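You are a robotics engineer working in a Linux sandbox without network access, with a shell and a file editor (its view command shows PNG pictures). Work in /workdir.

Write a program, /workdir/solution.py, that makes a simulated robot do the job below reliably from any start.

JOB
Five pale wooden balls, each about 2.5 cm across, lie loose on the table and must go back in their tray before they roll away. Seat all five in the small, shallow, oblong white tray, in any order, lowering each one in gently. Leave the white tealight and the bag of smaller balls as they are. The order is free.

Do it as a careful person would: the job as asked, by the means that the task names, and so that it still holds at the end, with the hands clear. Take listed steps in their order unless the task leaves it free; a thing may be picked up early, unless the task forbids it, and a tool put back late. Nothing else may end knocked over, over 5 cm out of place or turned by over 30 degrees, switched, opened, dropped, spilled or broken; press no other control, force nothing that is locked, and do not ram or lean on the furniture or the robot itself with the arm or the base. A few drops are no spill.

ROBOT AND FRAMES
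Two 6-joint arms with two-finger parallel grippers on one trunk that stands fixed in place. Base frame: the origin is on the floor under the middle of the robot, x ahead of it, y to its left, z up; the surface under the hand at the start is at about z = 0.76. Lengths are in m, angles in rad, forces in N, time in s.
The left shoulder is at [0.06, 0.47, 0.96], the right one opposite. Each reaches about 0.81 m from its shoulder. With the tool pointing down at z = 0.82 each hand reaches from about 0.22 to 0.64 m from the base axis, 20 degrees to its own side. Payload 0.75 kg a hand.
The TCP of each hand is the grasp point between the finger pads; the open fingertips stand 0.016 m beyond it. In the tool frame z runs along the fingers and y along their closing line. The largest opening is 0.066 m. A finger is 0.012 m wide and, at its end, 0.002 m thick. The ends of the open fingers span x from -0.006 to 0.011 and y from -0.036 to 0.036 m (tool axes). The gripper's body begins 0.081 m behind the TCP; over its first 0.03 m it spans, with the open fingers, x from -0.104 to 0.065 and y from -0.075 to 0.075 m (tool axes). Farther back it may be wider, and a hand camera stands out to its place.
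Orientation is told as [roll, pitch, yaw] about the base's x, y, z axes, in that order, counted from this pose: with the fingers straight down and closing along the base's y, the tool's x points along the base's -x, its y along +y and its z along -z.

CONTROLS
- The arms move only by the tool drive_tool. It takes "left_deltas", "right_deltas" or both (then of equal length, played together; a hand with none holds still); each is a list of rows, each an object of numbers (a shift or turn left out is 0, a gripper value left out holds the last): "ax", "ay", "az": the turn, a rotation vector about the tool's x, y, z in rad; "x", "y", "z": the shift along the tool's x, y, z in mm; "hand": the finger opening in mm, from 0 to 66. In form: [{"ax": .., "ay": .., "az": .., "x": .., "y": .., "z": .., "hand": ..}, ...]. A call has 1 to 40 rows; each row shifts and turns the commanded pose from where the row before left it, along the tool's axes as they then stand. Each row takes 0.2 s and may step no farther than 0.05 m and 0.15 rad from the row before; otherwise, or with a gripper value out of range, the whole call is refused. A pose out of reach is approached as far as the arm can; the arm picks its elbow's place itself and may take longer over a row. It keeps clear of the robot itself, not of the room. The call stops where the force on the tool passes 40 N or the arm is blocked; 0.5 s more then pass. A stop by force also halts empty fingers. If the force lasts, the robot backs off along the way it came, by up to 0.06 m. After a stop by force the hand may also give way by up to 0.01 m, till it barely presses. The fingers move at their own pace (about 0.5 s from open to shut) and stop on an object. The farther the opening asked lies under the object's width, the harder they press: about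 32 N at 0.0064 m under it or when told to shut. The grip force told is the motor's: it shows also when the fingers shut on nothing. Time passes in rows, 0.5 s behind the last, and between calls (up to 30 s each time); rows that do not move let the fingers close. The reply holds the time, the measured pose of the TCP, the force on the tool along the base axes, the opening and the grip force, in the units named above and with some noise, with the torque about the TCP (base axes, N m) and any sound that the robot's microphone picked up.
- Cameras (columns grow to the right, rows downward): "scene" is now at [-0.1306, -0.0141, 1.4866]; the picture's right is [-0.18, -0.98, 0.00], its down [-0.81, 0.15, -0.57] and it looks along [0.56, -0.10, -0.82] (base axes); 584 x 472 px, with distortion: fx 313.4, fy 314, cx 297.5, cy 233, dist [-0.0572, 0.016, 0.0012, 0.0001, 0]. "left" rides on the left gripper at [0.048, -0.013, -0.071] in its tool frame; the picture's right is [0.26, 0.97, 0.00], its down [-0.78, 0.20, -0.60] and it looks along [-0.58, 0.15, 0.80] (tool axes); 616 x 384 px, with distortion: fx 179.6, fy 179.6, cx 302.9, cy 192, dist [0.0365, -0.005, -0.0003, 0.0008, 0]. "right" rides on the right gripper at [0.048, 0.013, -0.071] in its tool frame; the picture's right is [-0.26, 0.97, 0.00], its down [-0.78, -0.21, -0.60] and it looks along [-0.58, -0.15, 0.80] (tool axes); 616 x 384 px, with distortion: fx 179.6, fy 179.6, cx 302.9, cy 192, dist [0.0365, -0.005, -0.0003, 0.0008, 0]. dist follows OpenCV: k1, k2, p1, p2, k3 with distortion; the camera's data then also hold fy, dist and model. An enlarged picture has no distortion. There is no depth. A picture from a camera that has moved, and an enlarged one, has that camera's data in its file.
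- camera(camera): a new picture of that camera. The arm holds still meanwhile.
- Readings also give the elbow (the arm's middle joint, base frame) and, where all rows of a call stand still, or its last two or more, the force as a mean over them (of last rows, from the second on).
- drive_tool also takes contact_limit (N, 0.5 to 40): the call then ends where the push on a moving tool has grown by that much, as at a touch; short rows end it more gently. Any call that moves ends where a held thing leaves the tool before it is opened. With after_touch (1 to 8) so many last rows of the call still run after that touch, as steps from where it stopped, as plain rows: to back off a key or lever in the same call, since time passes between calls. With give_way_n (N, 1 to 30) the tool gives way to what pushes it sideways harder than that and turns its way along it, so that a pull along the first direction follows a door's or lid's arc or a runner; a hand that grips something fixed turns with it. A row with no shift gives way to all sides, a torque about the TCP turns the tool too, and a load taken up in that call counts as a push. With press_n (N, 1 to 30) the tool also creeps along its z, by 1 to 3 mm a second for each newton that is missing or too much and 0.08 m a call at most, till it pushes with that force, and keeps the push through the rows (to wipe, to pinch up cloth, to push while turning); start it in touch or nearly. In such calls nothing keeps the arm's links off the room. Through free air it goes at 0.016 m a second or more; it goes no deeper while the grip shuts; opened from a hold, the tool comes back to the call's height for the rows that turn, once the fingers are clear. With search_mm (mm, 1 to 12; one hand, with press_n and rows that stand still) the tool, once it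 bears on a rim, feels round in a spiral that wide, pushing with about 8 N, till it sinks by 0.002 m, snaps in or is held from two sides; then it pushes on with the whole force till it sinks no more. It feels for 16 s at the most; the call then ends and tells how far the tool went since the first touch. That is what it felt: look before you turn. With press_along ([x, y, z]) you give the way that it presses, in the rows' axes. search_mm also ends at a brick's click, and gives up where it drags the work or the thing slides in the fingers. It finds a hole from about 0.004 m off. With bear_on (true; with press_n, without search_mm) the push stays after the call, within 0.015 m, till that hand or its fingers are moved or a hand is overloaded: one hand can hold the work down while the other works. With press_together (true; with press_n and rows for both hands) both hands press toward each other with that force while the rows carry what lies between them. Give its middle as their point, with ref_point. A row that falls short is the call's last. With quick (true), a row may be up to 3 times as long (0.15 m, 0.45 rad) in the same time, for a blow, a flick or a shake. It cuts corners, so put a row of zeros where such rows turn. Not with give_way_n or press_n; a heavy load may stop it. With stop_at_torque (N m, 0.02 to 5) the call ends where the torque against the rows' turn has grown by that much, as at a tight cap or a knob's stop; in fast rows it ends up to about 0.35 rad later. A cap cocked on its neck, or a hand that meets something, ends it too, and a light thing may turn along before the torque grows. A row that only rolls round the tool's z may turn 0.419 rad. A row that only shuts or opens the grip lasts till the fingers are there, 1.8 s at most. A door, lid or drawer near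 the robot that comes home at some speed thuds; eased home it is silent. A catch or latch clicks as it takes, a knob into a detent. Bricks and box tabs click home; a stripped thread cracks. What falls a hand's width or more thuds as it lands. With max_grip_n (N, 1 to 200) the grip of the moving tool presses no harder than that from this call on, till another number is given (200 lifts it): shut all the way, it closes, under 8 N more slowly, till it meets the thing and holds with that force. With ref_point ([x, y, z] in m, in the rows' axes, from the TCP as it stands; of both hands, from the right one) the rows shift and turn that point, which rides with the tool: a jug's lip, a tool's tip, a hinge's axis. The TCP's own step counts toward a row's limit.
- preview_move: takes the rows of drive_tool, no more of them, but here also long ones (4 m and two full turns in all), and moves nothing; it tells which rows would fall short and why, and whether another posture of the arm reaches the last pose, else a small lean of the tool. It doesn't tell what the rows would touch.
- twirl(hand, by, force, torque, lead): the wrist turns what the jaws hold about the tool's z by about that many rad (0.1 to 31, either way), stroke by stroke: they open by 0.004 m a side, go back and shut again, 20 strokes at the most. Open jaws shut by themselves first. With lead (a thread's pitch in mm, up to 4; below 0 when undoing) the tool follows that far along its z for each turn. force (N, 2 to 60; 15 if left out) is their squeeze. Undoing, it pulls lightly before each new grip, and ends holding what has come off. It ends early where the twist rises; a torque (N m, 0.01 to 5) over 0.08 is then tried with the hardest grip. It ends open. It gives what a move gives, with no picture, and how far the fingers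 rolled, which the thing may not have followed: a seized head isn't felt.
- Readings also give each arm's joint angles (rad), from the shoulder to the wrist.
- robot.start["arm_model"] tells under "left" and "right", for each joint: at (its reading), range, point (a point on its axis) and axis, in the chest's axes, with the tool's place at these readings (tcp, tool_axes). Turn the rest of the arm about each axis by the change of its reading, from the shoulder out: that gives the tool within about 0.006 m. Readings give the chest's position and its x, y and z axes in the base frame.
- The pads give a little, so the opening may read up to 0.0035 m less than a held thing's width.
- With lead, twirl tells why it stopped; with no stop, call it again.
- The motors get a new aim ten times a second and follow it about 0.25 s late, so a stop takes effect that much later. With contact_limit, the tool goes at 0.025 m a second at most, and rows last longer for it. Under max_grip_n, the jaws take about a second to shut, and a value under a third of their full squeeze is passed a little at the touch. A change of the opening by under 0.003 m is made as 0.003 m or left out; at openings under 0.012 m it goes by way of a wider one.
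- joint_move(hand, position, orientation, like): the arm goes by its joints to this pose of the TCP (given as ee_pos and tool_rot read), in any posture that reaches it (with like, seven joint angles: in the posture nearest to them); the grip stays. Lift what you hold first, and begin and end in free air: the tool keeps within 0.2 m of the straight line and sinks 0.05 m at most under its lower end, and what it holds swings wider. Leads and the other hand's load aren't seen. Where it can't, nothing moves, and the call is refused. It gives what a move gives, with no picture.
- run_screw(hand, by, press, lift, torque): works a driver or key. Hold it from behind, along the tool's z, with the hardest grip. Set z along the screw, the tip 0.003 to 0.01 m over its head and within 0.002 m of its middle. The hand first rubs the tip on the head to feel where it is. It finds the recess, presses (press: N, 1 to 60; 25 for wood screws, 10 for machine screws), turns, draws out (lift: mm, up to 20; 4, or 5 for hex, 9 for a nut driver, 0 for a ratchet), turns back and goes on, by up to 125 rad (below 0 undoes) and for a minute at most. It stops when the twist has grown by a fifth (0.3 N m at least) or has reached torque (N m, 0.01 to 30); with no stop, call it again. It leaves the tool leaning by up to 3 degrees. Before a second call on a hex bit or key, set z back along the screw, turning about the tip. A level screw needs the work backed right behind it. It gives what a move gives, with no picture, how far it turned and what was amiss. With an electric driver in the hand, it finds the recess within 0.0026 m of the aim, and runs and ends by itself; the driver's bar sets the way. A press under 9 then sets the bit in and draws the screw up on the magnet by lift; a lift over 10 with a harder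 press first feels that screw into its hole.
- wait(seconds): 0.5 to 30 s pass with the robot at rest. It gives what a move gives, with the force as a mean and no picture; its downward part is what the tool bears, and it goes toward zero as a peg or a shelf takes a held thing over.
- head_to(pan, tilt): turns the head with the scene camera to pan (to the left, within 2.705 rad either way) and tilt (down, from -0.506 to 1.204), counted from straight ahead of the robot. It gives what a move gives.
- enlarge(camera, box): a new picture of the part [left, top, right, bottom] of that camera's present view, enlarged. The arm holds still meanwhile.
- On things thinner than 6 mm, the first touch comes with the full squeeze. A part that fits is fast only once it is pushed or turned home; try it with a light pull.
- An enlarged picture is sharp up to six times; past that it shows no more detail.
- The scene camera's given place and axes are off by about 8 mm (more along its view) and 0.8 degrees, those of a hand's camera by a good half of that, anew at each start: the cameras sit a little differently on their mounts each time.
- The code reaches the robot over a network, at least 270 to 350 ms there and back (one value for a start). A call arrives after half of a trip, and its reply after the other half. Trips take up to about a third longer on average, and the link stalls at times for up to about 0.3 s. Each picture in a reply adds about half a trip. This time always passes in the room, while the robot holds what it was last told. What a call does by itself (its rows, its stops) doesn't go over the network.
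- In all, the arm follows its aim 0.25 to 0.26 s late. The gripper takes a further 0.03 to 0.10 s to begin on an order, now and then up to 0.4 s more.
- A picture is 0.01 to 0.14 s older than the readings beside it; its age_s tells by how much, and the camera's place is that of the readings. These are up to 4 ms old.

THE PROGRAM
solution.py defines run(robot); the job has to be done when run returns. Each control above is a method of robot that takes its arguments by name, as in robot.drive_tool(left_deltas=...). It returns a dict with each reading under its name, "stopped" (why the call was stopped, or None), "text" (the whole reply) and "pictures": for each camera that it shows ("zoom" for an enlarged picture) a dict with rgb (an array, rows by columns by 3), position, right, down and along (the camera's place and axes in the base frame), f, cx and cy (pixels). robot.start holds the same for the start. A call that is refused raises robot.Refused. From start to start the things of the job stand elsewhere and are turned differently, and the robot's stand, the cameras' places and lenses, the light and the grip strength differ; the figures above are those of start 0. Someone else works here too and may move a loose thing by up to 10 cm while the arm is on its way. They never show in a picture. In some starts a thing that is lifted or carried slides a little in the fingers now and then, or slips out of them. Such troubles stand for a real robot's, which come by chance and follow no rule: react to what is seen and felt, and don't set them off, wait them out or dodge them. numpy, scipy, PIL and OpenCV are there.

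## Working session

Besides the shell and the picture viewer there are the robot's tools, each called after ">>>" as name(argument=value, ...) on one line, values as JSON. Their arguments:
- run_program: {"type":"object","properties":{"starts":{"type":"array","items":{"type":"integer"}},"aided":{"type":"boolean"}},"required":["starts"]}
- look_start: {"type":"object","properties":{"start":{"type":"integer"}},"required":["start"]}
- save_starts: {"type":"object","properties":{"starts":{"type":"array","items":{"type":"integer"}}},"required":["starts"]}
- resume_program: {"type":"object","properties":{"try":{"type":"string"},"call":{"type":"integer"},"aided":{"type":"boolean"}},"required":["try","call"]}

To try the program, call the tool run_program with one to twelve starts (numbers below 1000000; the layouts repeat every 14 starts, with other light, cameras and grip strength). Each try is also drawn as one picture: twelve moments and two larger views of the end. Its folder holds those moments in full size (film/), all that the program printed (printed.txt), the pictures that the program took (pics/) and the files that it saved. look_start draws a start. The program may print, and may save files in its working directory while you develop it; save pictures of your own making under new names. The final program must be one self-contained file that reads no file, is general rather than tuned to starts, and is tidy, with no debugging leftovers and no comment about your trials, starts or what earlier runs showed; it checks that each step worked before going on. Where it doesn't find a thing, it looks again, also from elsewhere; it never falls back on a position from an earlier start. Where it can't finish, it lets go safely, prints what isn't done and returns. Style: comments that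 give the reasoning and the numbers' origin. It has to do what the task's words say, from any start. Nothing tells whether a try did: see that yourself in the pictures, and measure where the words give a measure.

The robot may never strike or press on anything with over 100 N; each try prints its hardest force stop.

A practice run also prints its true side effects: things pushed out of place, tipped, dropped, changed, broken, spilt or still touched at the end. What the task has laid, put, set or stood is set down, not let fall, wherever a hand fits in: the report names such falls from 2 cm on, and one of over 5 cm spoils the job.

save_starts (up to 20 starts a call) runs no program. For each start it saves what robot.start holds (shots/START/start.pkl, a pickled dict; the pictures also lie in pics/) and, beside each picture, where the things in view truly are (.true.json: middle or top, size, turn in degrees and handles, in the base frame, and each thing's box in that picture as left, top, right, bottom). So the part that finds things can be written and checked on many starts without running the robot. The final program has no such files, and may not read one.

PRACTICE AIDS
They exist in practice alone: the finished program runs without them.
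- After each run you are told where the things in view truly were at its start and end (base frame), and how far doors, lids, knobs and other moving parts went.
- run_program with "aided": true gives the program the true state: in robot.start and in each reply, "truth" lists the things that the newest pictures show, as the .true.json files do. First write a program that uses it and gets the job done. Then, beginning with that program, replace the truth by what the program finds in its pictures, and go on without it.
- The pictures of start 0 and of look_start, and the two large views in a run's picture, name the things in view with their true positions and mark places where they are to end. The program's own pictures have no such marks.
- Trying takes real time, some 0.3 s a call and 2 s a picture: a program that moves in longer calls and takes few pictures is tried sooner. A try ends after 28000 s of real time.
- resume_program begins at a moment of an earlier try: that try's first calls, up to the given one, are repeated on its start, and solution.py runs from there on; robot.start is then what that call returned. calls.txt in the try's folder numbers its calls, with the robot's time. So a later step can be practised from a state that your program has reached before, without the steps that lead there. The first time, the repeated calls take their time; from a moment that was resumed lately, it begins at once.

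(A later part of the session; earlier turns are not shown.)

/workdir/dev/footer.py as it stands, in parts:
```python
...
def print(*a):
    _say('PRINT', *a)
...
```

>>> run_program(starts=[9100,9101,9102,9103,9104,9105,9106])

```text
start 9100: the program ran to its end; ended at 411 s after 241 calls; force stops 0; side effects: none; picture: runs/028_start9100/film.png
truly, at the start (base frame, m): large wooden ball middle [0.405, -0.022, 0.772], turned 171.0 degrees; ball tray middle [0.467, -0.144, 0.772], turned 102.0 degrees; large wooden ball middle [0.342, 0.213, 0.772], turned -72.0 degrees; large wooden ball middle [0.404, -0.352, 0.772], turned 118.0 degrees; large wooden ball middle [0.407, -0.421, 0.772], turned 95.0 degrees; large wooden ball middle [0.255, -0.09, 0.772], turned 32.0 degrees; tealight middle [0.285, -0.223, 0.768], turned -90.0 degrees; flared bowl middle [0.64, -0.01, 0.807], turned -90.0 degrees; turntable plate middle [0.628, -0.342, 0.782], turned to 0.0 degrees (shut 0.0, open 360.0); black can trigger middle [0.721, 0.113, 0.96], turned to -0.0 degrees (shut 0.0, open 17.0); ribbed bowl middle [0.638, 0.202, 0.804], turned -90.0 degrees; black spray paint can middle [0.726, 0.083, 0.874], turned -81.0 degrees; bag of wooden balls middle [0.646, 0.223, 0.776], its own corners [[0.58, 0.18, 0.774], [0.643, 0.145, 0.77], [0.707, 0.253, 0.802], [0.643, 0.289, 0.805]], 86% lying open; round wooden plaque middle [0.55, -0.55, 0.766], turned -70.0 degrees
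truly, at the end (base frame, m): large wooden ball middle [0.461, -0.085, 0.776], turned -156.0 degrees; ball tray middle [0.468, -0.14, 0.772], turned 99.0 degrees; large wooden ball middle [0.476, -0.119, 0.776], turned -136.0 degrees; large wooden ball middle [0.477, -0.19, 0.776], turned -179.0 degrees; large wooden ball middle [0.482, -0.157, 0.776], turned 124.0 degrees; large wooden ball middle [0.444, -0.111, 0.776], turned -6.0 degrees; round wooden plaque middle [0.55, -0.55, 0.766], turned -70.0 degrees; tealight middle [0.285, -0.223, 0.768], turned -90.0 degrees; sanding block middle [0.545, -0.685, 0.775], turned -15.0 degrees; turntable plate middle [0.628, -0.342, 0.782], turned to 0.0 degrees (shut 0.0, open 360.0); outlet switch middle [0.672, -0.61, 0.798], turned to 14.0 degrees (shut -14.0, open 14.0)
truly, parts that move: turntable plate turns from 0 (shut) to 360 (open) degrees: 0 at the start, 0 to 0 on the way, 0 at the end; black can trigger turns from 0 (shut) to 17 (open) degrees: -0 at the start, -0 to -0 on the way, -0 at the end; outlet switch turns from -14 (shut) to 14 (open) degrees: 14 at the start, 14 to 14 on the way, 14 at the end; wire stand turns from 0 (shut) to 60 (open) degrees: -0 at the start, -0 to -0 on the way, -0 at the end; glue gun trigger turns from 0 (shut) to 18 (open) degrees: -0 at the start, -0 to -0 on the way, -0 at the end; loaded glue stick slides from 0 (shut) to 100 (open) mm: 30 at the start, 30 to 30 on the way, 30 at the end
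All five balls lie in the tray.

start 9101: the program ran to its end; ended at 343 s after 197 calls; force stops 0; side effects: none; picture: runs/028_start9101/film.png
truly, at the start (base frame, m): large wooden ball middle [0.377, -0.021, 0.772], turned 42.0 degrees; ball tray middle [0.436, -0.243, 0.772], turned -2.0 degrees; large wooden ball middle [0.405, 0.07, 0.772], turned 22.0 degrees; large wooden ball middle [0.397, -0.463, 0.772], turned 0.0 degrees; large wooden ball middle [0.289, -0.397, 0.772], turned 19.0 degrees; large wooden ball middle [0.405, -0.106, 0.772], turned -51.0 degrees; tealight middle [0.356, -0.34, 0.768], turned -90.0 degrees; flared bowl middle [0.64, -0.21, 0.807], turned -90.0 degrees; ribbed bowl middle [0.638, 0.002, 0.804], turned -90.0 degrees; turntable plate middle [0.628, -0.542, 0.782], turned to 0.0 degrees (shut 0.0, open 360.0); bag of wooden balls middle [0.646, 0.023, 0.776], its own corners [[0.58, -0.02, 0.774], [0.643, -0.055, 0.77], [0.707, 0.053, 0.802], [0.643, 0.089, 0.805]], 86% lying open; black can trigger middle [0.721, -0.087, 0.96], turned to -0.0 degrees (shut 0.0, open 17.0)
truly, at the end (base frame, m): large wooden ball middle [0.381, -0.242, 0.776], turned -8.0 degrees; ball tray middle [0.428, -0.243, 0.772], turned -3.0 degrees; large wooden ball middle [0.452, -0.227, 0.776], turned 38.0 degrees; large wooden ball middle [0.456, -0.254, 0.776], turned 43.0 degrees; large wooden ball middle [0.413, -0.24, 0.776], turned 45.0 degrees; large wooden ball middle [0.484, -0.246, 0.776], turned -79.0 degrees; tealight middle [0.356, -0.34, 0.768], turned -90.0 degrees; turntable plate middle [0.628, -0.542, 0.782], turned to 0.0 degrees (shut 0.0, open 360.0); round wooden plaque middle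 [0.55, -0.75, 0.766], turned -70.0 degrees
truly, parts that move: turntable plate turns from 0 (shut) to 360 (open) degrees: 0 at the start, 0 to 0 on the way, 0 at the end; black can trigger turns from 0 (shut) to 17 (open) degrees: -0 at the start, -0 to -0 on the way, -0 at the end; wire stand turns from 0 (shut) to 60 (open) degrees: -0 at the start, -0 to -0 on the way, -0 at the end; glue gun trigger turns from 0 (shut) to 18 (open) degrees: -0 at the start, -0 to -0 on the way, -0 at the end; outlet switch turns from -14 (shut) to 14 (open) degrees: 14 at the start, 14 to 14 on the way, 14 at the end
All five balls lie in the tray.

start 9102: the program ran to its end; ended at 344 s after 204 calls; force stops 0; side effects: none; picture: runs/028_start9102/film.png
truly, at the start (base frame, m): large wooden ball middle [0.471, 0.112, 0.772], turned 26.0 degrees; ball tray middle [0.421, -0.072, 0.772], turned 85.0 degrees; large wooden ball middle [0.257, 0.109, 0.772], turned 146.0 degrees; large wooden ball middle [0.471, -0.282, 0.772], turned -48.0 degrees; large wooden ball middle [0.372, -0.188, 0.772], turned 99.0 degrees; large wooden ball middle [0.302, -0.027, 0.772], turned 114.0 degrees; tealight middle [0.285, -0.165, 0.768], turned -90.0 degrees; ribbed bowl middle [0.638, 0.002, 0.804], turned -90.0 degrees; flared bowl middle [0.64, -0.21, 0.807], turned -90.0 degrees; bag of wooden balls middle [0.646, 0.022, 0.776], its own corners [[0.58, -0.02, 0.774], [0.643, -0.055, 0.77], [0.707, 0.053, 0.802], [0.643, 0.089, 0.805]], 86% lying open; black can trigger middle [0.721, -0.087, 0.96], turned to -0.0 degrees (shut 0.0, open 17.0); black spray paint can middle [0.726, -0.118, 0.874], turned -81.0 degrees
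truly, at the end (base frame, m): large wooden ball middle [0.423, -0.086, 0.776], turned 8.0 degrees; ball tray middle [0.417, -0.071, 0.772], turned 86.0 degrees; large wooden ball middle [0.416, -0.048, 0.776], turned 124.0 degrees; large wooden ball middle [0.422, -0.015, 0.776], turned 4.0 degrees; large wooden ball middle [0.392, -0.111, 0.776], turned 60.0 degrees; large wooden ball middle [0.418, -0.121, 0.776], turned 129.0 degrees; tealight middle [0.285, -0.165, 0.768], turned -90.0 degrees; turntable plate middle [0.628, -0.542, 0.782], turned to 0.0 degrees (shut 0.0, open 360.0); round wooden plaque middle [0.55, -0.75, 0.766], turned -70.0 degrees
truly, parts that move: black can trigger turns from 0 (shut) to 17 (open) degrees: -0 at the start, -0 to -0 on the way, -0 at the end; turntable plate turns from 0 (shut) to 360 (open) degrees: 0 at the start, 0 to 0 on the way, 0 at the end; wire stand turns from 0 (shut) to 60 (open) degrees: -0 at the start, -0 to -0 on the way, -0 at the end
All five balls lie in the tray.

start 9103: the program ran to its end; ended at 356 s after 225 calls; force stops 0; side effects: none; picture: runs/028_start9103/film.png
truly, at the start (base frame, m): large wooden ball middle [0.286, 0.111, 0.772], turned -106.0 degrees; ball tray middle [0.41, -0.044, 0.772], turned -110.0 degrees; large wooden ball middle [0.375, 0.251, 0.772], turned -173.0 degrees; large wooden ball middle [0.336, -0.314, 0.772], turned 91.0 degrees; large wooden ball middle [0.424, -0.363, 0.772], turned 0.0 degrees; large wooden ball middle [0.318, 0.157, 0.772], turned -50.0 degrees; tealight middle [0.285, -0.166, 0.768], turned -90.0 degrees; ribbed bowl middle [0.638, 0.002, 0.804], turned -90.0 degrees; bag of wooden balls middle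 [0.646, 0.022, 0.776], its own corners [[0.58, -0.02, 0.774], [0.643, -0.055, 0.77], [0.707, 0.053, 0.802], [0.643, 0.089, 0.805]], 86% lying open; flared bowl middle [0.64, -0.21, 0.807], turned -90.0 degrees; black can trigger middle [0.721, -0.087, 0.96], turned to -0.0 degrees (shut 0.0, open 17.0)
truly, at the end (base frame, m): large wooden ball middle [0.4, -0.005, 0.776], turned -74.0 degrees; ball tray middle [0.408, -0.039, 0.772], turned -110.0 degrees; large wooden ball middle [0.381, -0.069, 0.776], turned -179.0 degrees; large wooden ball middle [0.396, -0.094, 0.776], turned 127.0 degrees; large wooden ball middle [0.429, 0.004, 0.776], turned 47.0 degrees; large wooden ball middle [0.418, -0.026, 0.776], turned -68.0 degrees; tealight middle [0.285, -0.166, 0.768], turned -90.0 degrees; turntable plate middle [0.628, -0.542, 0.782], turned to 0.0 degrees (shut 0.0, open 360.0); round wooden plaque middle [0.55, -0.75, 0.766], turned -70.0 degrees
truly, parts that move: black can trigger turns from 0 (shut) to 17 (open) degrees: -0 at the start, -0 to -0 on the way, -0 at the end; turntable plate turns from 0 (shut) to 360 (open) degrees: 0 at the start, 0 to 0 on the way, 0 at the end; wire stand turns from 0 (shut) to 60 (open) degrees: -0 at the start, -0 to -0 on the way, -0 at the end
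All five balls lie in the tray.

start 9104: the program ran to its end; ended at 332 s after 207 calls; force stops 0; side effects: none; picture: runs/028_start9104/film.png
truly, at the start (base frame, m): large wooden ball middle [0.457, 0.055, 0.772], turned 128.0 degrees; ball tray middle [0.429, -0.186, 0.772], turned 17.0 degrees; large wooden ball middle [0.288, 0.074, 0.772], turned 81.0 degrees; large wooden ball middle [0.482, -0.278, 0.772], turned -111.0 degrees; large wooden ball middle [0.299, -0.31, 0.772], turned -9.0 degrees; large wooden ball middle [0.324, 0.021, 0.772], turned 85.0 degrees; tealight middle [0.285, -0.262, 0.768], turned -90.0 degrees; flared bowl middle [0.64, -0.01, 0.807], turned -90.0 degrees; ribbed bowl middle [0.638, 0.202, 0.804], turned -90.0 degrees; black can trigger middle [0.721, 0.113, 0.96], turned to -0.0 degrees (shut 0.0, open 17.0); bag of wooden balls middle [0.646, 0.223, 0.776], its own corners [[0.58, 0.18, 0.774], [0.643, 0.145, 0.77], [0.707, 0.253, 0.802], [0.643, 0.289, 0.805]], 86% lying open; black spray paint can middle [0.726, 0.083, 0.874], turned -81.0 degrees; turntable plate middle [0.628, -0.342, 0.782], turned to 0.0 degrees (shut 0.0, open 360.0); round wooden plaque middle [0.55, -0.55, 0.766], turned -70.0 degrees
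truly, at the end (base frame, m): large wooden ball middle [0.421, -0.202, 0.776], turned 119.0 degrees; ball tray middle [0.428, -0.196, 0.772], turned 17.0 degrees; large wooden ball middle [0.458, -0.186, 0.776], turned 35.0 degrees; large wooden ball middle [0.479, -0.173, 0.776], turned -110.0 degrees; large wooden ball middle [0.402, -0.226, 0.776], turned 39.0 degrees; large wooden ball middle [0.38, -0.204, 0.776], turned 50.0 degrees; tealight middle [0.285, -0.262, 0.768], turned -90.0 degrees; round wooden plaque middle [0.55, -0.55, 0.766], turned -70.0 degrees; sanding block middle [0.545, -0.685, 0.775], turned -15.0 degrees; turntable plate middle [0.628, -0.342, 0.782], turned to 0.0 degrees (shut 0.0, open 360.0); outlet switch middle [0.672, -0.61, 0.798], turned to 14.0 degrees (shut -14.0, open 14.0)
truly, parts that move: black can trigger turns from 0 (shut) to 17 (open) degrees: -0 at the start, -0 to -0 on the way, -0 at the end; turntable plate turns from 0 (shut) to 360 (open) degrees: 0 at the start, 0 to 0 on the way, 0 at the end; outlet switch turns from -14 (shut) to 14 (open) degrees: 14 at the start, 14 to 14 on the way, 14 at the end; wire stand turns from 0 (shut) to 60 (open) degrees: -0 at the start, -0 to -0 on the way, -0 at the end; glue gun trigger turns from 0 (shut) to 18 (open) degrees: -0 at the start, -0 to -0 on the way, -0 at the end; loaded glue stick slides from 0 (shut) to 100 (open) mm: 30 at the start, 30 to 30 on the way, 30 at the end
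All five balls lie in the tray.

start 9105: the program ran to its end; ended at 333 s after 206 calls; force stops 0; side effects: none; picture: runs/028_start9105/film.png
truly, at the start (base frame, m): large wooden ball middle [0.477, 0.149, 0.772], turned -23.0 degrees; ball tray middle [0.449, 0.002, 0.772], turned 98.0 degrees; large wooden ball middle [0.379, 0.173, 0.772], turned 131.0 degrees; large wooden ball middle [0.431, -0.241, 0.772], turned 48.0 degrees; large wooden ball middle [0.38, -0.313, 0.772], turned -67.0 degrees; large wooden ball middle [0.351, -0.051, 0.772], turned -39.0 degrees; tealight middle [0.354, -0.14, 0.768], turned -90.0 degrees; turntable plate middle [0.628, -0.342, 0.782], turned to 0.0 degrees (shut 0.0, open 360.0); flared bowl middle [0.64, -0.01, 0.807], turned -90.0 degrees
truly, at the end (base frame, m): large wooden ball middle [0.45, 0.027, 0.776], turned -38.0 degrees; ball tray middle [0.445, 0.005, 0.772], turned 96.0 degrees; large wooden ball middle [0.44, 0.055, 0.776], turned 91.0 degrees; large wooden ball middle [0.437, -0.031, 0.776], turned 19.0 degrees; large wooden ball middle [0.445, -0.005, 0.776], turned -44.0 degrees; large wooden ball middle [0.464, -0.045, 0.776], turned -5.0 degrees; round wooden plaque middle [0.55, -0.55, 0.766], turned -70.0 degrees; sanding block middle [0.545, -0.685, 0.775], turned -15.0 degrees; turntable plate middle [0.628, -0.342, 0.782], turned to 0.0 degrees (shut 0.0, open 360.0); tealight middle [0.354, -0.14, 0.768], turned -90.0 degrees; outlet switch middle [0.672, -0.611, 0.798], turned to 14.0 degrees (shut -14.0, open 14.0)
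truly, parts that move: turntable plate turns from 0 (shut) to 360 (open) degrees: 0 at the start, 0 to 0 on the way, 0 at the end; outlet switch turns from -14 (shut) to 14 (open) degrees: 14 at the start, 14 to 14 on the way, 14 at the end; black can trigger turns from 0 (shut) to 17 (open) degrees: -0 at the start, -0 to -0 on the way, -0 at the end; wire stand turns from 0 (shut) to 60 (open) degrees: -0 at the start, -0 to -0 on the way, -0 at the end; glue gun trigger turns from 0 (shut) to 18 (open) degrees: -0 at the start, -0 to -0 on the way, -0 at the end
All five balls lie in the tray.

start 9106: the program ran to its end; ended at 335 s after 201 calls; force stops 0; side effects: none; picture: runs/028_start9106/film.png
truly, at the start (base frame, m): large wooden ball middle [0.325, -0.089, 0.772], turned 170.0 degrees; ball tray middle [0.433, -0.069, 0.772], turned -170.0 degrees; large wooden ball middle [0.338, 0.124, 0.772], turned -70.0 degrees; large wooden ball middle [0.452, -0.384, 0.772], turned 32.0 degrees; large wooden ball middle [0.364, -0.449, 0.772], turned 29.0 degrees; large wooden ball middle [0.298, 0.041, 0.772], turned -111.0 degrees; tealight middle [0.285, -0.242, 0.768], turned -90.0 degrees; turntable plate middle [0.628, -0.342, 0.782], turned to 0.0 degrees (shut 0.0, open 360.0); round wooden plaque middle [0.55, -0.55, 0.766], turned -70.0 degrees; flared bowl middle [0.64, -0.01, 0.807], turned -90.0 degrees; black can trigger middle [0.721, 0.113, 0.96], turned to -0.0 degrees (shut 0.0, open 17.0)
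truly, at the end (base frame, m): large wooden ball middle [0.456, -0.078, 0.776], turned -155.0 degrees; ball tray middle [0.428, -0.075, 0.772], turned -169.0 degrees; large wooden ball middle [0.401, -0.096, 0.776], turned -22.0 degrees; large wooden ball middle [0.475, -0.059, 0.776], turned 67.0 degrees; large wooden ball middle [0.409, -0.071, 0.776], turned 73.0 degrees; large wooden ball middle [0.377, -0.079, 0.776], turned -162.0 degrees; tealight middle [0.285, -0.242, 0.768], turned -90.0 degrees; round wooden plaque middle [0.55, -0.55, 0.766], turned -70.0 degrees; sanding block middle [0.545, -0.685, 0.775], turned -15.0 degrees; turntable plate middle [0.628, -0.342, 0.782], turned to 0.0 degrees (shut 0.0, open 360.0); outlet switch middle [0.672, -0.611, 0.798], turned to 14.0 degrees (shut -14.0, open 14.0)
truly, parts that move: turntable plate turns from 0 (shut) to 360 (open) degrees: 0 at the start, 0 to 0 on the way, 0 at the end; black can trigger turns from 0 (shut) to 17 (open) degrees: -0 at the start, -0 to -0 on the way, -0 at the end; outlet switch turns from -14 (shut) to 14 (open) degrees: 14 at the start, 14 to 14 on the way, 14 at the end; wire stand turns from 0 (shut) to 60 (open) degrees: -0 at the start, -0 to -0 on the way, -0 at the end; glue gun trigger turns from 0 (shut) to 18 (open) degrees: -0 at the start, -0 to -0 on the way, -0 at the end
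All five balls lie in the tray.
```

>>> run_program(starts=[9107,9108,9109,9110,9111,9112,9113])

```text
start 9107: the program ran to its end; ended at 378 s after 238 calls; force stops 0; side effects: none; picture: runs/029_start9107/film.png
truly, at the start (base frame, m): large wooden ball middle [0.471, -0.053, 0.772], turned 105.0 degrees; ball tray middle [0.409, -0.139, 0.772], turned 14.0 degrees; large wooden ball middle [0.452, 0.164, 0.772], turned -38.0 degrees; large wooden ball middle [0.492, -0.307, 0.772], turned 54.0 degrees; large wooden ball middle [0.352, -0.405, 0.772], turned -42.0 degrees; large wooden ball middle [0.327, 0.037, 0.772], turned 47.0 degrees; tealight middle [0.349, -0.24, 0.768], turned -90.0 degrees; ribbed bowl middle [0.638, 0.102, 0.804], turned -90.0 degrees; turntable plate middle [0.628, -0.442, 0.782], turned to 0.0 degrees (shut 0.0, open 360.0); flared bowl middle [0.64, -0.11, 0.807], turned -90.0 degrees; black can trigger middle [0.721, 0.013, 0.96], turned to -0.0 degrees (shut 0.0, open 17.0)
truly, at the end (base frame, m): large wooden ball middle [0.39, -0.147, 0.776], turned 104.0 degrees; ball tray middle [0.408, -0.138, 0.772], turned 14.0 degrees; large wooden ball middle [0.443, -0.11, 0.776], turned -7.0 degrees; large wooden ball middle [0.462, -0.128, 0.776], turned 61.0 degrees; large wooden ball middle [0.434, -0.137, 0.776], turned -6.0 degrees; large wooden ball middle [0.36, -0.149, 0.776], turned 17.0 degrees; tealight middle [0.349, -0.24, 0.768], turned -90.0 degrees; round wooden plaque middle [0.55, -0.65, 0.766], turned -70.0 degrees; turntable plate middle [0.628, -0.442, 0.782], turned to 0.0 degrees (shut 0.0, open 360.0); sanding block middle [0.545, -0.785, 0.775], turned -15.0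 degrees
truly, parts that move: turntable plate turns from 0 (shut) to 360 (open) degrees: 0 at the start, 0 to 0 on the way, 0 at the end; black can trigger turns from 0 (shut) to 17 (open) degrees: -0 at the start, -0 to -0 on the way, -0 at the end; wire stand turns from 0 (shut) to 60 (open) degrees: -0 at the start, -0 to -0 on the way, -0 at the end; glue gun trigger turns from 0 (shut) to 18 (open) degrees: -0 at the start, -0 to -0 on the way, -0 at the end; loaded glue stick slides from 0 (shut) to 100 (open) mm: 30 at the start, 30 to 30 on the way, 30 at the end; outlet switch turns from -14 (shut) to 14 (open) degrees: 14 at the start, 14 to 14 on the way, 14 at the end
All five balls lie in the tray.

start 9108: the program ran to its end; ended at 350 s after 213 calls; force stops 0; side effects: none; picture: runs/029_start9108/film.png
truly, at the start (base frame, m): large wooden ball middle [0.459, 0.175, 0.772], turned 68.0 degrees; ball tray middle [0.413, 0.053, 0.772], turned 60.0 degrees; large wooden ball middle [0.429, 0.345, 0.772], turned 59.0 degrees; large wooden ball middle [0.445, -0.123, 0.772], turned -54.0 degrees; large wooden ball middle [0.295, -0.1, 0.772], turned -34.0 degrees; large wooden ball middle [0.27, 0.092, 0.772], turned -130.0 degrees; tealight middle [0.285, -0.031, 0.768], turned -90.0 degrees; ribbed bowl middle [0.638, 0.202, 0.804], turned -90.0 degrees; black can trigger middle [0.721, 0.113, 0.96], turned to -0.0 degrees (shut 0.0, open 17.0); bag of wooden balls middle [0.646, 0.223, 0.776], its own corners [[0.58, 0.18, 0.774], [0.643, 0.145, 0.77], [0.707, 0.253, 0.802], [0.643, 0.289, 0.805]], 86% lying open; flared bowl middle [0.64, -0.01, 0.807], turned -90.0 degrees; black spray paint can middle [0.726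, 0.083, 0.874], turned -81.0 degrees
truly, at the end (base frame, m): large wooden ball middle [0.442, 0.1, 0.776], turned -4.0 degrees; ball tray middle [0.411, 0.054, 0.772], turned 61.0 degrees; large wooden ball middle [0.433, 0.07, 0.776], turned 0.0 degrees; large wooden ball middle [0.405, 0.038, 0.776], turned -39.0 degrees; large wooden ball middle [0.389, 0.01, 0.776], turned -36.0 degrees; large wooden ball middle [0.414, 0.092, 0.776], turned -91.0 degrees; round wooden plaque middle [0.55, -0.55, 0.766], turned -70.0 degrees; sanding block middle [0.545, -0.685, 0.775], turned -15.0 degrees; turntable plate middle [0.628, -0.342, 0.782], turned to 0.0 degrees (shut 0.0, open 360.0); outlet switch middle [0.672, -0.61, 0.798], turned to 14.0 degrees (shut -14.0, open 14.0)
truly, parts that move: black can trigger turns from 0 (shut) to 17 (open) degrees: -0 at the start, -0 to -0 on the way, -0 at the end; turntable plate turns from 0 (shut) to 360 (open) degrees: 0 at the start, 0 to 0 on the way, 0 at the end; outlet switch turns from -14 (shut) to 14 (open) degrees: 14 at the start, 14 to 14 on the way, 14 at the end; wire stand turns from 0 (shut) to 60 (open) degrees: -0 at the start, -0 to -0 on the way, -0 at the end; glue gun trigger turns from 0 (shut) to 18 (open) degrees: -0 at the start, -0 to -0 on the way, -0 at the end
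All five balls lie in the tray.

start 9109: the program ran to its end; ended at 336 s after 207 calls; force stops 0; side effects: none; picture: runs/029_start9109/film.png
truly, at the start (base frame, m): large wooden ball middle [0.445, 0.066, 0.772], turned -30.0 degrees; ball tray middle [0.422, -0.05, 0.772], turned -90.0 degrees; large wooden ball middle [0.305, 0.221, 0.772], turned 158.0 degrees; large wooden ball middle [0.427, -0.163, 0.772], turned -174.0 degrees; large wooden ball middle [0.408, -0.218, 0.772], turned 113.0 degrees; large wooden ball middle [0.328, -0.014, 0.772], turned 52.0 degrees; tealight middle [0.322, -0.14, 0.768], turned -90.0 degrees; flared bowl middle [0.64, -0.01, 0.807], turned -90.0 degrees; turntable plate middle [0.628, -0.342, 0.782], turned to 0.0 degrees (shut 0.0, open 360.0)
truly, at the end (base frame, m): large wooden ball middle [0.43, -0.045, 0.776], turned -36.0 degrees; ball tray middle [0.422, -0.054, 0.772], turned -90.0 degrees; large wooden ball middle [0.424, 0.0, 0.776], turned 131.0 degrees; large wooden ball middle [0.413, -0.024, 0.776], turned 166.0 degrees; large wooden ball middle [0.416, -0.079, 0.776], turned 129.0 degrees; large wooden ball middle [0.43, -0.1, 0.776], turned 78.0 degrees; round wooden plaque middle [0.55, -0.55, 0.766], turned -70.0 degrees; sanding block middle [0.545, -0.685, 0.775], turned -15.0 degrees; tealight middle [0.322, -0.14, 0.768], turned -90.0 degrees; turntable plate middle [0.628, -0.342, 0.782], turned to 0.0 degrees (shut 0.0, open 360.0); outlet switch middle [0.672, -0.611, 0.798], turned to 14.0 degrees (shut -14.0, open 14.0)
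truly, parts that move: turntable plate turns from 0 (shut) to 360 (open) degrees: 0 at the start, 0 to 0 on the way, 0 at the end; outlet switch turns from -14 (shut) to 14 (open) degrees: 14 at the start, 14 to 14 on the way, 14 at the end; black can trigger turns from 0 (shut) to 17 (open) degrees: -0 at the start, -0 to -0 on the way, -0 at the end; wire stand turns from 0 (shut) to 60 (open) degrees: -0 at the start, -0 to -0 on the way, -0 at the end; glue gun trigger turns from 0 (shut) to 18 (open) degrees: -0 at the start, -0 to -0 on the way, -0 at the end
All five balls lie in the tray.

start 9110: the program ran to its end; ended at 452 s after 273 calls; force stops 0; side effects: none; picture: runs/029_start9110/film.png
truly, at the start (base frame, m): large wooden ball middle [0.362, 0.252, 0.772], turned 140.0 degrees; ball tray middle [0.399, 0.138, 0.772], turned -53.0 degrees; large wooden ball middle [0.423, 0.297, 0.772], turned -159.0 degrees; large wooden ball middle [0.488, -0.114, 0.772], turned -177.0 degrees; large wooden ball middle [0.366, -0.173, 0.772], turned 112.0 degrees; large wooden ball middle [0.295, -0.013, 0.772], turned 144.0 degrees; tealight middle [0.285, -0.098, 0.768], turned -90.0 degrees; flared bowl middle [0.64, -0.11, 0.807], turned -90.0 degrees; ribbed bowl middle [0.638, 0.102, 0.804], turned -90.0 degrees; black can trigger middle [0.721, 0.013, 0.96], turned to -0.0 degrees (shut 0.0, open 17.0); black spray paint can middle [0.726, -0.018, 0.874], turned -81.0 degrees; bag of wooden balls middle [0.646, 0.122, 0.776], its own corners [[0.58, 0.08, 0.774], [0.643, 0.045, 0.77], [0.707, 0.153, 0.802], [0.643, 0.189, 0.805]], 86% lying open
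truly, at the end (base frame, m): large wooden ball middle [0.377, 0.176, 0.776], turned 128.0 degrees; ball tray middle [0.401, 0.131, 0.772], turned -52.0 degrees; large wooden ball middle [0.434, 0.092, 0.776], turned -177.0 degrees; large wooden ball middle [0.364, 0.146, 0.776], turned -75.0 degrees; large wooden ball middle [0.393, 0.148, 0.776], turned 138.0 degrees; large wooden ball middle [0.419, 0.114, 0.776], turned 164.0 degrees; round wooden plaque middle [0.55, -0.65, 0.766], turned -70.0 degrees; turntable plate middle [0.628, -0.442, 0.782], turned to 0.0 degrees (shut 0.0, open 360.0); sanding block middle [0.545, -0.785, 0.775], turned -15.0 degrees
truly, parts that move: black can trigger turns from 0 (shut) to 17 (open) degrees: -0 at the start, -0 to -0 on the way, -0 at the end; turntable plate turns from 0 (shut) to 360 (open) degrees: 0 at the start, 0 to 0 on the way, 0 at the end; wire stand turns from 0 (shut) to 60 (open) degrees: -0 at the start, -0 to -0 on the way, -0 at the end
All five balls lie in the tray.

start 9111: the program ran to its end; ended at 334 s after 206 calls; force stops 0; side effects: none; picture: runs/029_start9111/film.png
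truly, at the start (base frame, m): large wooden ball middle [0.435, 0.075, 0.772], turned 28.0 degrees; ball tray middle [0.4, -0.06, 0.772], turned 8.0 degrees; large wooden ball middle [0.434, 0.166, 0.772], turned 165.0 degrees; large wooden ball middle [0.463, -0.211, 0.772], turned -150.0 degrees; large wooden ball middle [0.323, -0.319, 0.772], turned 156.0 degrees; large wooden ball middle [0.278, 0.01, 0.772], turned 60.0 degrees; tealight middle [0.365, -0.14, 0.768], turned -90.0 degrees; turntable plate middle [0.628, -0.342, 0.782], turned to 0.0 degrees (shut 0.0, open 360.0); flared bowl middle [0.64, -0.01, 0.807], turned -90.0 degrees
truly, at the end (base frame, m): large wooden ball middle [0.38, -0.085, 0.776], turned 18.0 degrees; ball tray middle [0.4, -0.065, 0.772], turned 8.0 degrees; large wooden ball middle [0.384, -0.055, 0.776], turned 131.0 degrees; large wooden ball middle [0.455, -0.054, 0.776], turned -158.0 degrees; large wooden ball middle [0.427, -0.062, 0.776], turned 178.0 degrees; large wooden ball middle [0.349, -0.07, 0.776], turned 15.0 degrees; round wooden plaque middle [0.55, -0.55, 0.766], turned -70.0 degrees; sanding block middle [0.545, -0.685, 0.775], turned -15.0 degrees; turntable plate middle [0.628, -0.342, 0.782], turned to 0.0 degrees (shut 0.0, open 360.0); tealight middle [0.365, -0.14, 0.768], turned -90.0 degrees; outlet switch middle [0.672, -0.611, 0.798], turned to 14.0 degrees (shut -14.0, open 14.0)
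truly, parts that move: turntable plate turns from 0 (shut) to 360 (open) degrees: 0 at the start, 0 to 0 on the way, 0 at the end; outlet switch turns from -14 (shut) to 14 (open) degrees: 14 at the start, 14 to 14 on the way, 14 at the end; black can trigger turns from 0 (shut) to 17 (open) degrees: -0 at the start, -0 to -0 on the way, -0 at the end; wire stand turns from 0 (shut) to 60 (open) degrees: -0 at the start, -0 to -0 on the way, -0 at the end; glue gun trigger turns from 0 (shut) to 18 (open) degrees: -0 at the start, -0 to -0 on the way, -0 at the end; loaded glue stick slides from 0 (shut) to 100 (open) mm: 30 at the start, 30 to 30 on the way, 30 at the end
All five balls lie in the tray.

start 9112: the program ran to its end; ended at 328 s after 205 calls; force stops 0; side effects: none; picture: runs/029_start9112/film.png
truly, at the start (base frame, m): large wooden ball middle [0.372, 0.192, 0.772], turned -123.0 degrees; ball tray middle [0.437, 0.065, 0.772], turned -67.0 degrees; large wooden ball middle [0.278, 0.083, 0.772], turned 123.0 degrees; large wooden ball middle [0.39, -0.3, 0.772], turned 144.0 degrees; large wooden ball middle [0.343, -0.198, 0.772], turned -15.0 degrees; large wooden ball middle [0.29, -0.01, 0.772], turned -176.0 degrees; tealight middle [0.285, -0.125, 0.768], turned -90.0 degrees; flared bowl middle [0.64, -0.11, 0.807], turned -90.0 degrees; ribbed bowl middle [0.638, 0.102, 0.804], turned -90.0 degrees; bag of wooden balls middle [0.646, 0.122, 0.776], its own corners [[0.58, 0.08, 0.774], [0.643, 0.045, 0.77], [0.707, 0.153, 0.802], [0.643, 0.189, 0.805]], 86% lying open; black spray paint can middle [0.726, -0.018, 0.874], turned -81.0 degrees; turntable plate middle [0.628, -0.442, 0.782], turned to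 0.0 degrees (shut 0.0, open 360.0)
truly, at the end (base frame, m): large wooden ball middle [0.412, 0.116, 0.776], turned -149.0 degrees; ball tray middle [0.433, 0.06, 0.772], turned -66.0 degrees; large wooden ball middle [0.444, 0.039, 0.776], turned 121.0 degrees; large wooden ball middle [0.408, 0.077, 0.776], turned 158.0 degrees; large wooden ball middle [0.438, 0.086, 0.776], turned -18.0 degrees; large wooden ball middle [0.455, 0.013, 0.776], turned -175.0 degrees; round wooden plaque middle [0.55, -0.65, 0.766], turned -70.0 degrees; turntable plate middle [0.628, -0.442, 0.782], turned to 0.0 degrees (shut 0.0, open 360.0); tealight middle [0.285, -0.125, 0.768], turned -90.0 degrees; sanding block middle [0.545, -0.785, 0.775], turned -15.0 degrees
truly, parts that move: turntable plate turns from 0 (shut) to 360 (open) degrees: 0 at the start, 0 to 0 on the way, 0 at the end; wire stand turns from 0 (shut) to 60 (open) degrees: -0 at the start, -0 to -0 on the way, -0 at the end
All five balls lie in the tray.

start 9113: the program ran to its end; ended at 341 s after 212 calls; force stops 0; side effects: none; picture: runs/029_start9113/film.png
truly, at the start (base frame, m): large wooden ball middle [0.382, 0.183, 0.772], turned 93.0 degrees; ball tray middle [0.435, -0.036, 0.772], turned 100.0 degrees; large wooden ball middle [0.41, 0.238, 0.772], turned 73.0 degrees; large wooden ball middle [0.449, -0.317, 0.772], turned 50.0 degrees; large wooden ball middle [0.318, -0.139, 0.772], turned 142.0 degrees; large wooden ball middle [0.345, -0.017, 0.772], turned 106.0 degrees; tealight middle [0.316, -0.19, 0.768], turned -90.0 degrees; ribbed bowl middle [0.638, 0.152, 0.804], turned -90.0 degrees; bag of wooden balls middle [0.646, 0.172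, 0.776], its own corners [[0.58, 0.13, 0.774], [0.643, 0.095, 0.77], [0.707, 0.203, 0.802], [0.643, 0.239, 0.805]], 86% lying open; flared bowl middle [0.64, -0.06, 0.807], turned -90.0 degrees; black can trigger middle [0.721, 0.063, 0.96], turned to -0.0 degrees (shut 0.0, open 17.0); turntable plate middle [0.628, -0.392, 0.782], turned to 0.0 degrees (shut 0.0, open 360.0); black spray paint can middle [0.726, 0.032, 0.874], turned -81.0 degrees
truly, at the end (base frame, m): large wooden ball middle [0.428, 0.014, 0.776], turned 61.0 degrees; ball tray middle [0.425, -0.039, 0.772], turned 101.0 degrees; large wooden ball middle [0.428, -0.016, 0.776], turned 37.0 degrees; large wooden ball middle [0.405, 0.002, 0.776], turned 33.0 degrees; large wooden ball middle [0.438, -0.056, 0.776], turned 152.0 degrees; large wooden ball middle [0.441, -0.085, 0.776], turned 126.0 degrees; round wooden plaque middle [0.55, -0.6, 0.766], turned -70.0 degrees; tealight middle [0.316, -0.19, 0.768], turned -90.0 degrees; turntable plate middle [0.628, -0.392, 0.782], turned to 0.0 degrees (shut 0.0, open 360.0); sanding block middle [0.545, -0.735, 0.775], turned -15.0 degrees
truly, parts that move: black can trigger turns from 0 (shut) to 17 (open) degrees: -0 at the start, -0 to -0 on the way, -0 at the end; turntable plate turns from 0 (shut) to 360 (open) degrees: 0 at the start, 0 to 0 on the way, 0 at the end; wire stand turns from 0 (shut) to 60 (open) degrees: -0 at the start, -0 to -0 on the way, -0 at the end; glue gun trigger turns from 0 (shut) to 18 (open) degrees: -0 at the start, -0 to -0 on the way, -0 at the end; outlet switch turns from -14 (shut) to 14 (open) degrees: 14 at the start, 14 to 14 on the way, 14 at the end; loaded glue stick slides from 0 (shut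) to 100 (open) mm: 30 at the start, 30 to 30 on the way, 30 at the end
All five balls lie in the tray.
```

```bash
cd /workdir; for d in runs/028_* runs/029_*; do cmp -s $d/solution.py solution.py || echo "differs: $d"; done; cmp dev/main.py solution.py && echo "solution.py = tested file"; grep -nE "open\(|pickle|truth|start ?[0-9]|trial run|debug|TODO|\.save|imwrite" solution.py; awk 'length>120' solution.py | wc -l; python3 -m pyflakes solution.py 2>&1 | head -3
python3 - <<'E'
import numpy as np
# true end states as reported: tray start (x,y), tray end (x,y,yaw), balls (x,y)
D={9100:((.467,-.144),(.468,-.14,99),[(.461,-.085),(.476,-.119),(.477,-.19),(.482,-.157),(.444,-.111)]),
9101:((.436,-.243),(.428,-.243,-3),[(.381,-.242),(.452,-.227),(.456,-.254),(.413,-.24),(.484,-.246)]),
9102:((.421,-.072),(.417,-.071,86),[(.423,-.086),(.416,-.048),(.422,-.015),(.392,-.111),(.418,-.121)]),
9103:((.41,-.044),(.408,-.039,-110),[(.4,-.005),(.381,-.069),(.396,-.094),(.429,.004),(.418,-.026)]),
9104:((.429,-.186),(.428,-.196,17),[(.421,-.202),(.458,-.186),(.479,-.173),(.402,-.226),(.38,-.204)]),
9105:((.449,.002),(.445,.005,96),[(.45,.027),(.44,.055),(.437,-.031),(.445,-.005),(.464,-.045)]),
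9106:((.433,-.069),(.428,-.075,-169),[(.456,-.078),(.401,-.096),(.475,-.059),(.409,-.071),(.377,-.079)]),
9107:((.409,-.139),(.408,-.138,14),[(.39,-.147),(.443,-.11),(.462,-.128),(.434,-.137),(.36,-.149)]),
9108:((.413,.053),(.411,.054,61),[(.442,.1),(.433,.07),(.405,.038),(.389,.01),(.414,.092)]),
9109:((.422,-.05),(.422,-.054,-90),[(.43,-.045),(.424,0),(.413,-.024),(.416,-.079),(.43,-.1)]),
9110:((.399,.138),(.401,.131,-52),[(.377,.176),(.434,.092),(.364,.146),(.393,.148),(.419,.114)]),
9111:((.4,-.06),(.4,-.065,8),[(.38,-.085),(.384,-.055),(.455,-.054),(.427,-.062),(.349,-.07)]),
9112:((.437,.065),(.433,.06,-66),[(.412,.116),(.444,.039),(.408,.077),(.438,.086),(.455,.013)]),
9113:((.435,-.036),(.425,-.039,101),[(.428,.014),(.428,-.016),(.405,.002),(.438,-.056),(.441,-.085)])}
for k,(s,t,B) in D.items():
    a=np.radians(t[2]); L=np.abs((np.array(B)-t[:2])@np.array([[np.cos(a),-np.sin(a)],[np.sin(a),np.cos(a)]])).max(0)*1000
    print(k,'farthest ball centre: along %.0f of 75 mm, across %.0f of 37.5 mm; tray moved %.0f mm'%(*L,1000*np.linalg.norm(np.subtract(s,t[:2]))))
E
rm -rf runs/028_*/pics runs/029_*/pics
```

```text
solution.py = tested file
0
python3.13: No module named pyflakes
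9100 farthest ball centre: along 55 of 75 mm, across 19 of 37.5 mm; tray moved 4 mm
9101 farthest ball centre: along 56 of 75 mm, across 17 of 37.5 mm; tray moved 8 mm
9102 farthest ball centre: along 56 of 75 mm, across 22 of 37.5 mm; tray moved 4 mm
9103 farthest ball centre: along 56 of 75 mm, across 19 of 37.5 mm; tray moved 5 mm
9104 farthest ball centre: along 55 of 75 mm, across 21 of 37.5 mm; tray moved 10 mm
9105 farthest ball centre: along 52 of 75 mm, across 14 of 37.5 mm; tray moved 5 mm
9106 farthest ball centre: along 51 of 75 mm, across 15 of 37.5 mm; tray moved 8 mm
9107 farthest ball centre: along 55 of 75 mm, across 19 of 37.5 mm; tray moved 1 mm
9108 farthest ball centre: along 55 of 75 mm, across 16 of 37.5 mm; tray moved 2 mm
9109 farthest ball centre: along 54 of 75 mm, across 9 of 37.5 mm; tray moved 4 mm
9110 farthest ball centre: along 51 of 75 mm, across 20 of 37.5 mm; tray moved 7 mm
9111 farthest ball centre: along 56 of 75 mm, across 17 of 37.5 mm; tray moved 5 mm
9112 farthest ball centre: along 60 of 75 mm, across 16 of 37.5 mm; tray moved 6 mm
9113 farthest ball centre: along 51 of 75 mm, across 13 of 37.5 mm; tray moved 10 mm
```

View /workdir/runs/029_start9110/film.png

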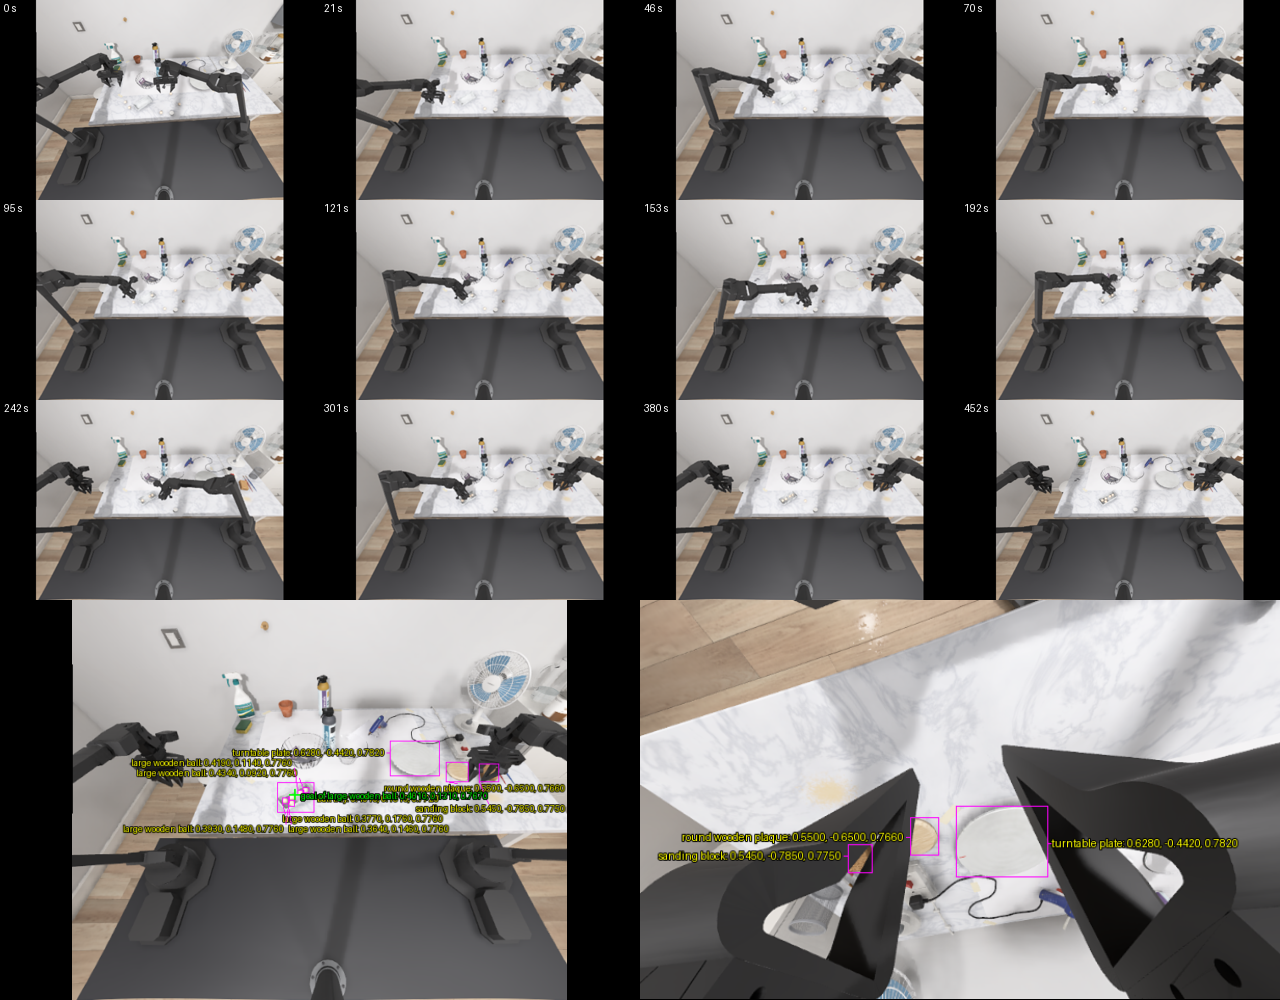

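```bash
cd /workdir && cmp solution.py dev/main_v6.py && echo identical && python3 -c "import ast;ast.parse(open('solution.py').read());print('parses')" && wc -l solution.py && grep -nE "open\(|pickle|truth|imwrite|imread|np\.load|np\.save" solution.py; ls runs | tail -16
```

```text
identical
parses
1116 solution.py
026_start38
027_start38
028_start9100
028_start9101
028_start9102
028_start9103
028_start9104
028_start9105
028_start9106
029_start9107
029_start9108
029_start9109
029_start9110
029_start9111
029_start9112
029_start9113
```

View /workdir/runs/029_start9110/film.png

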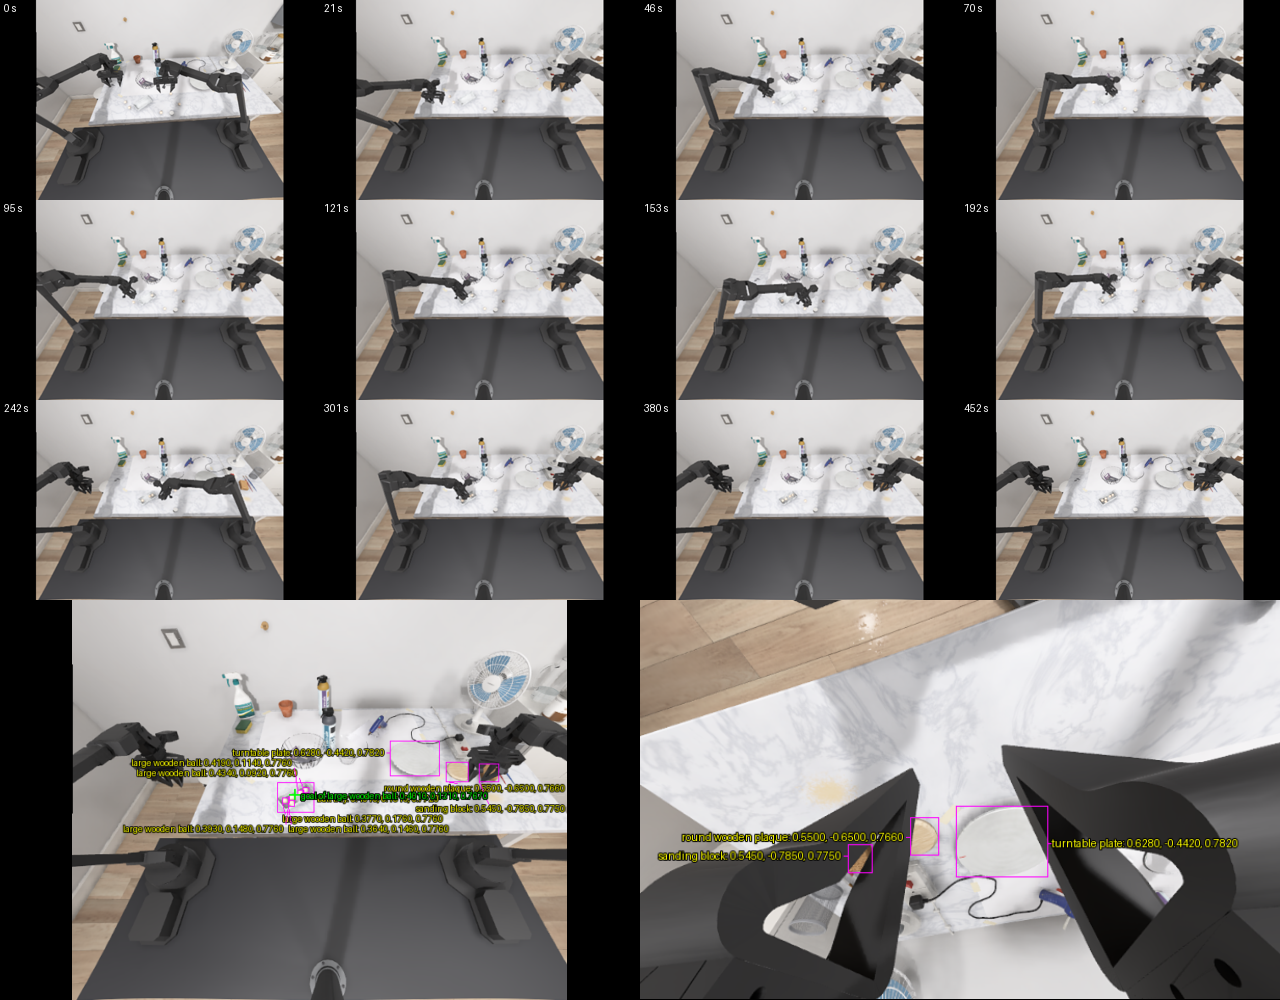

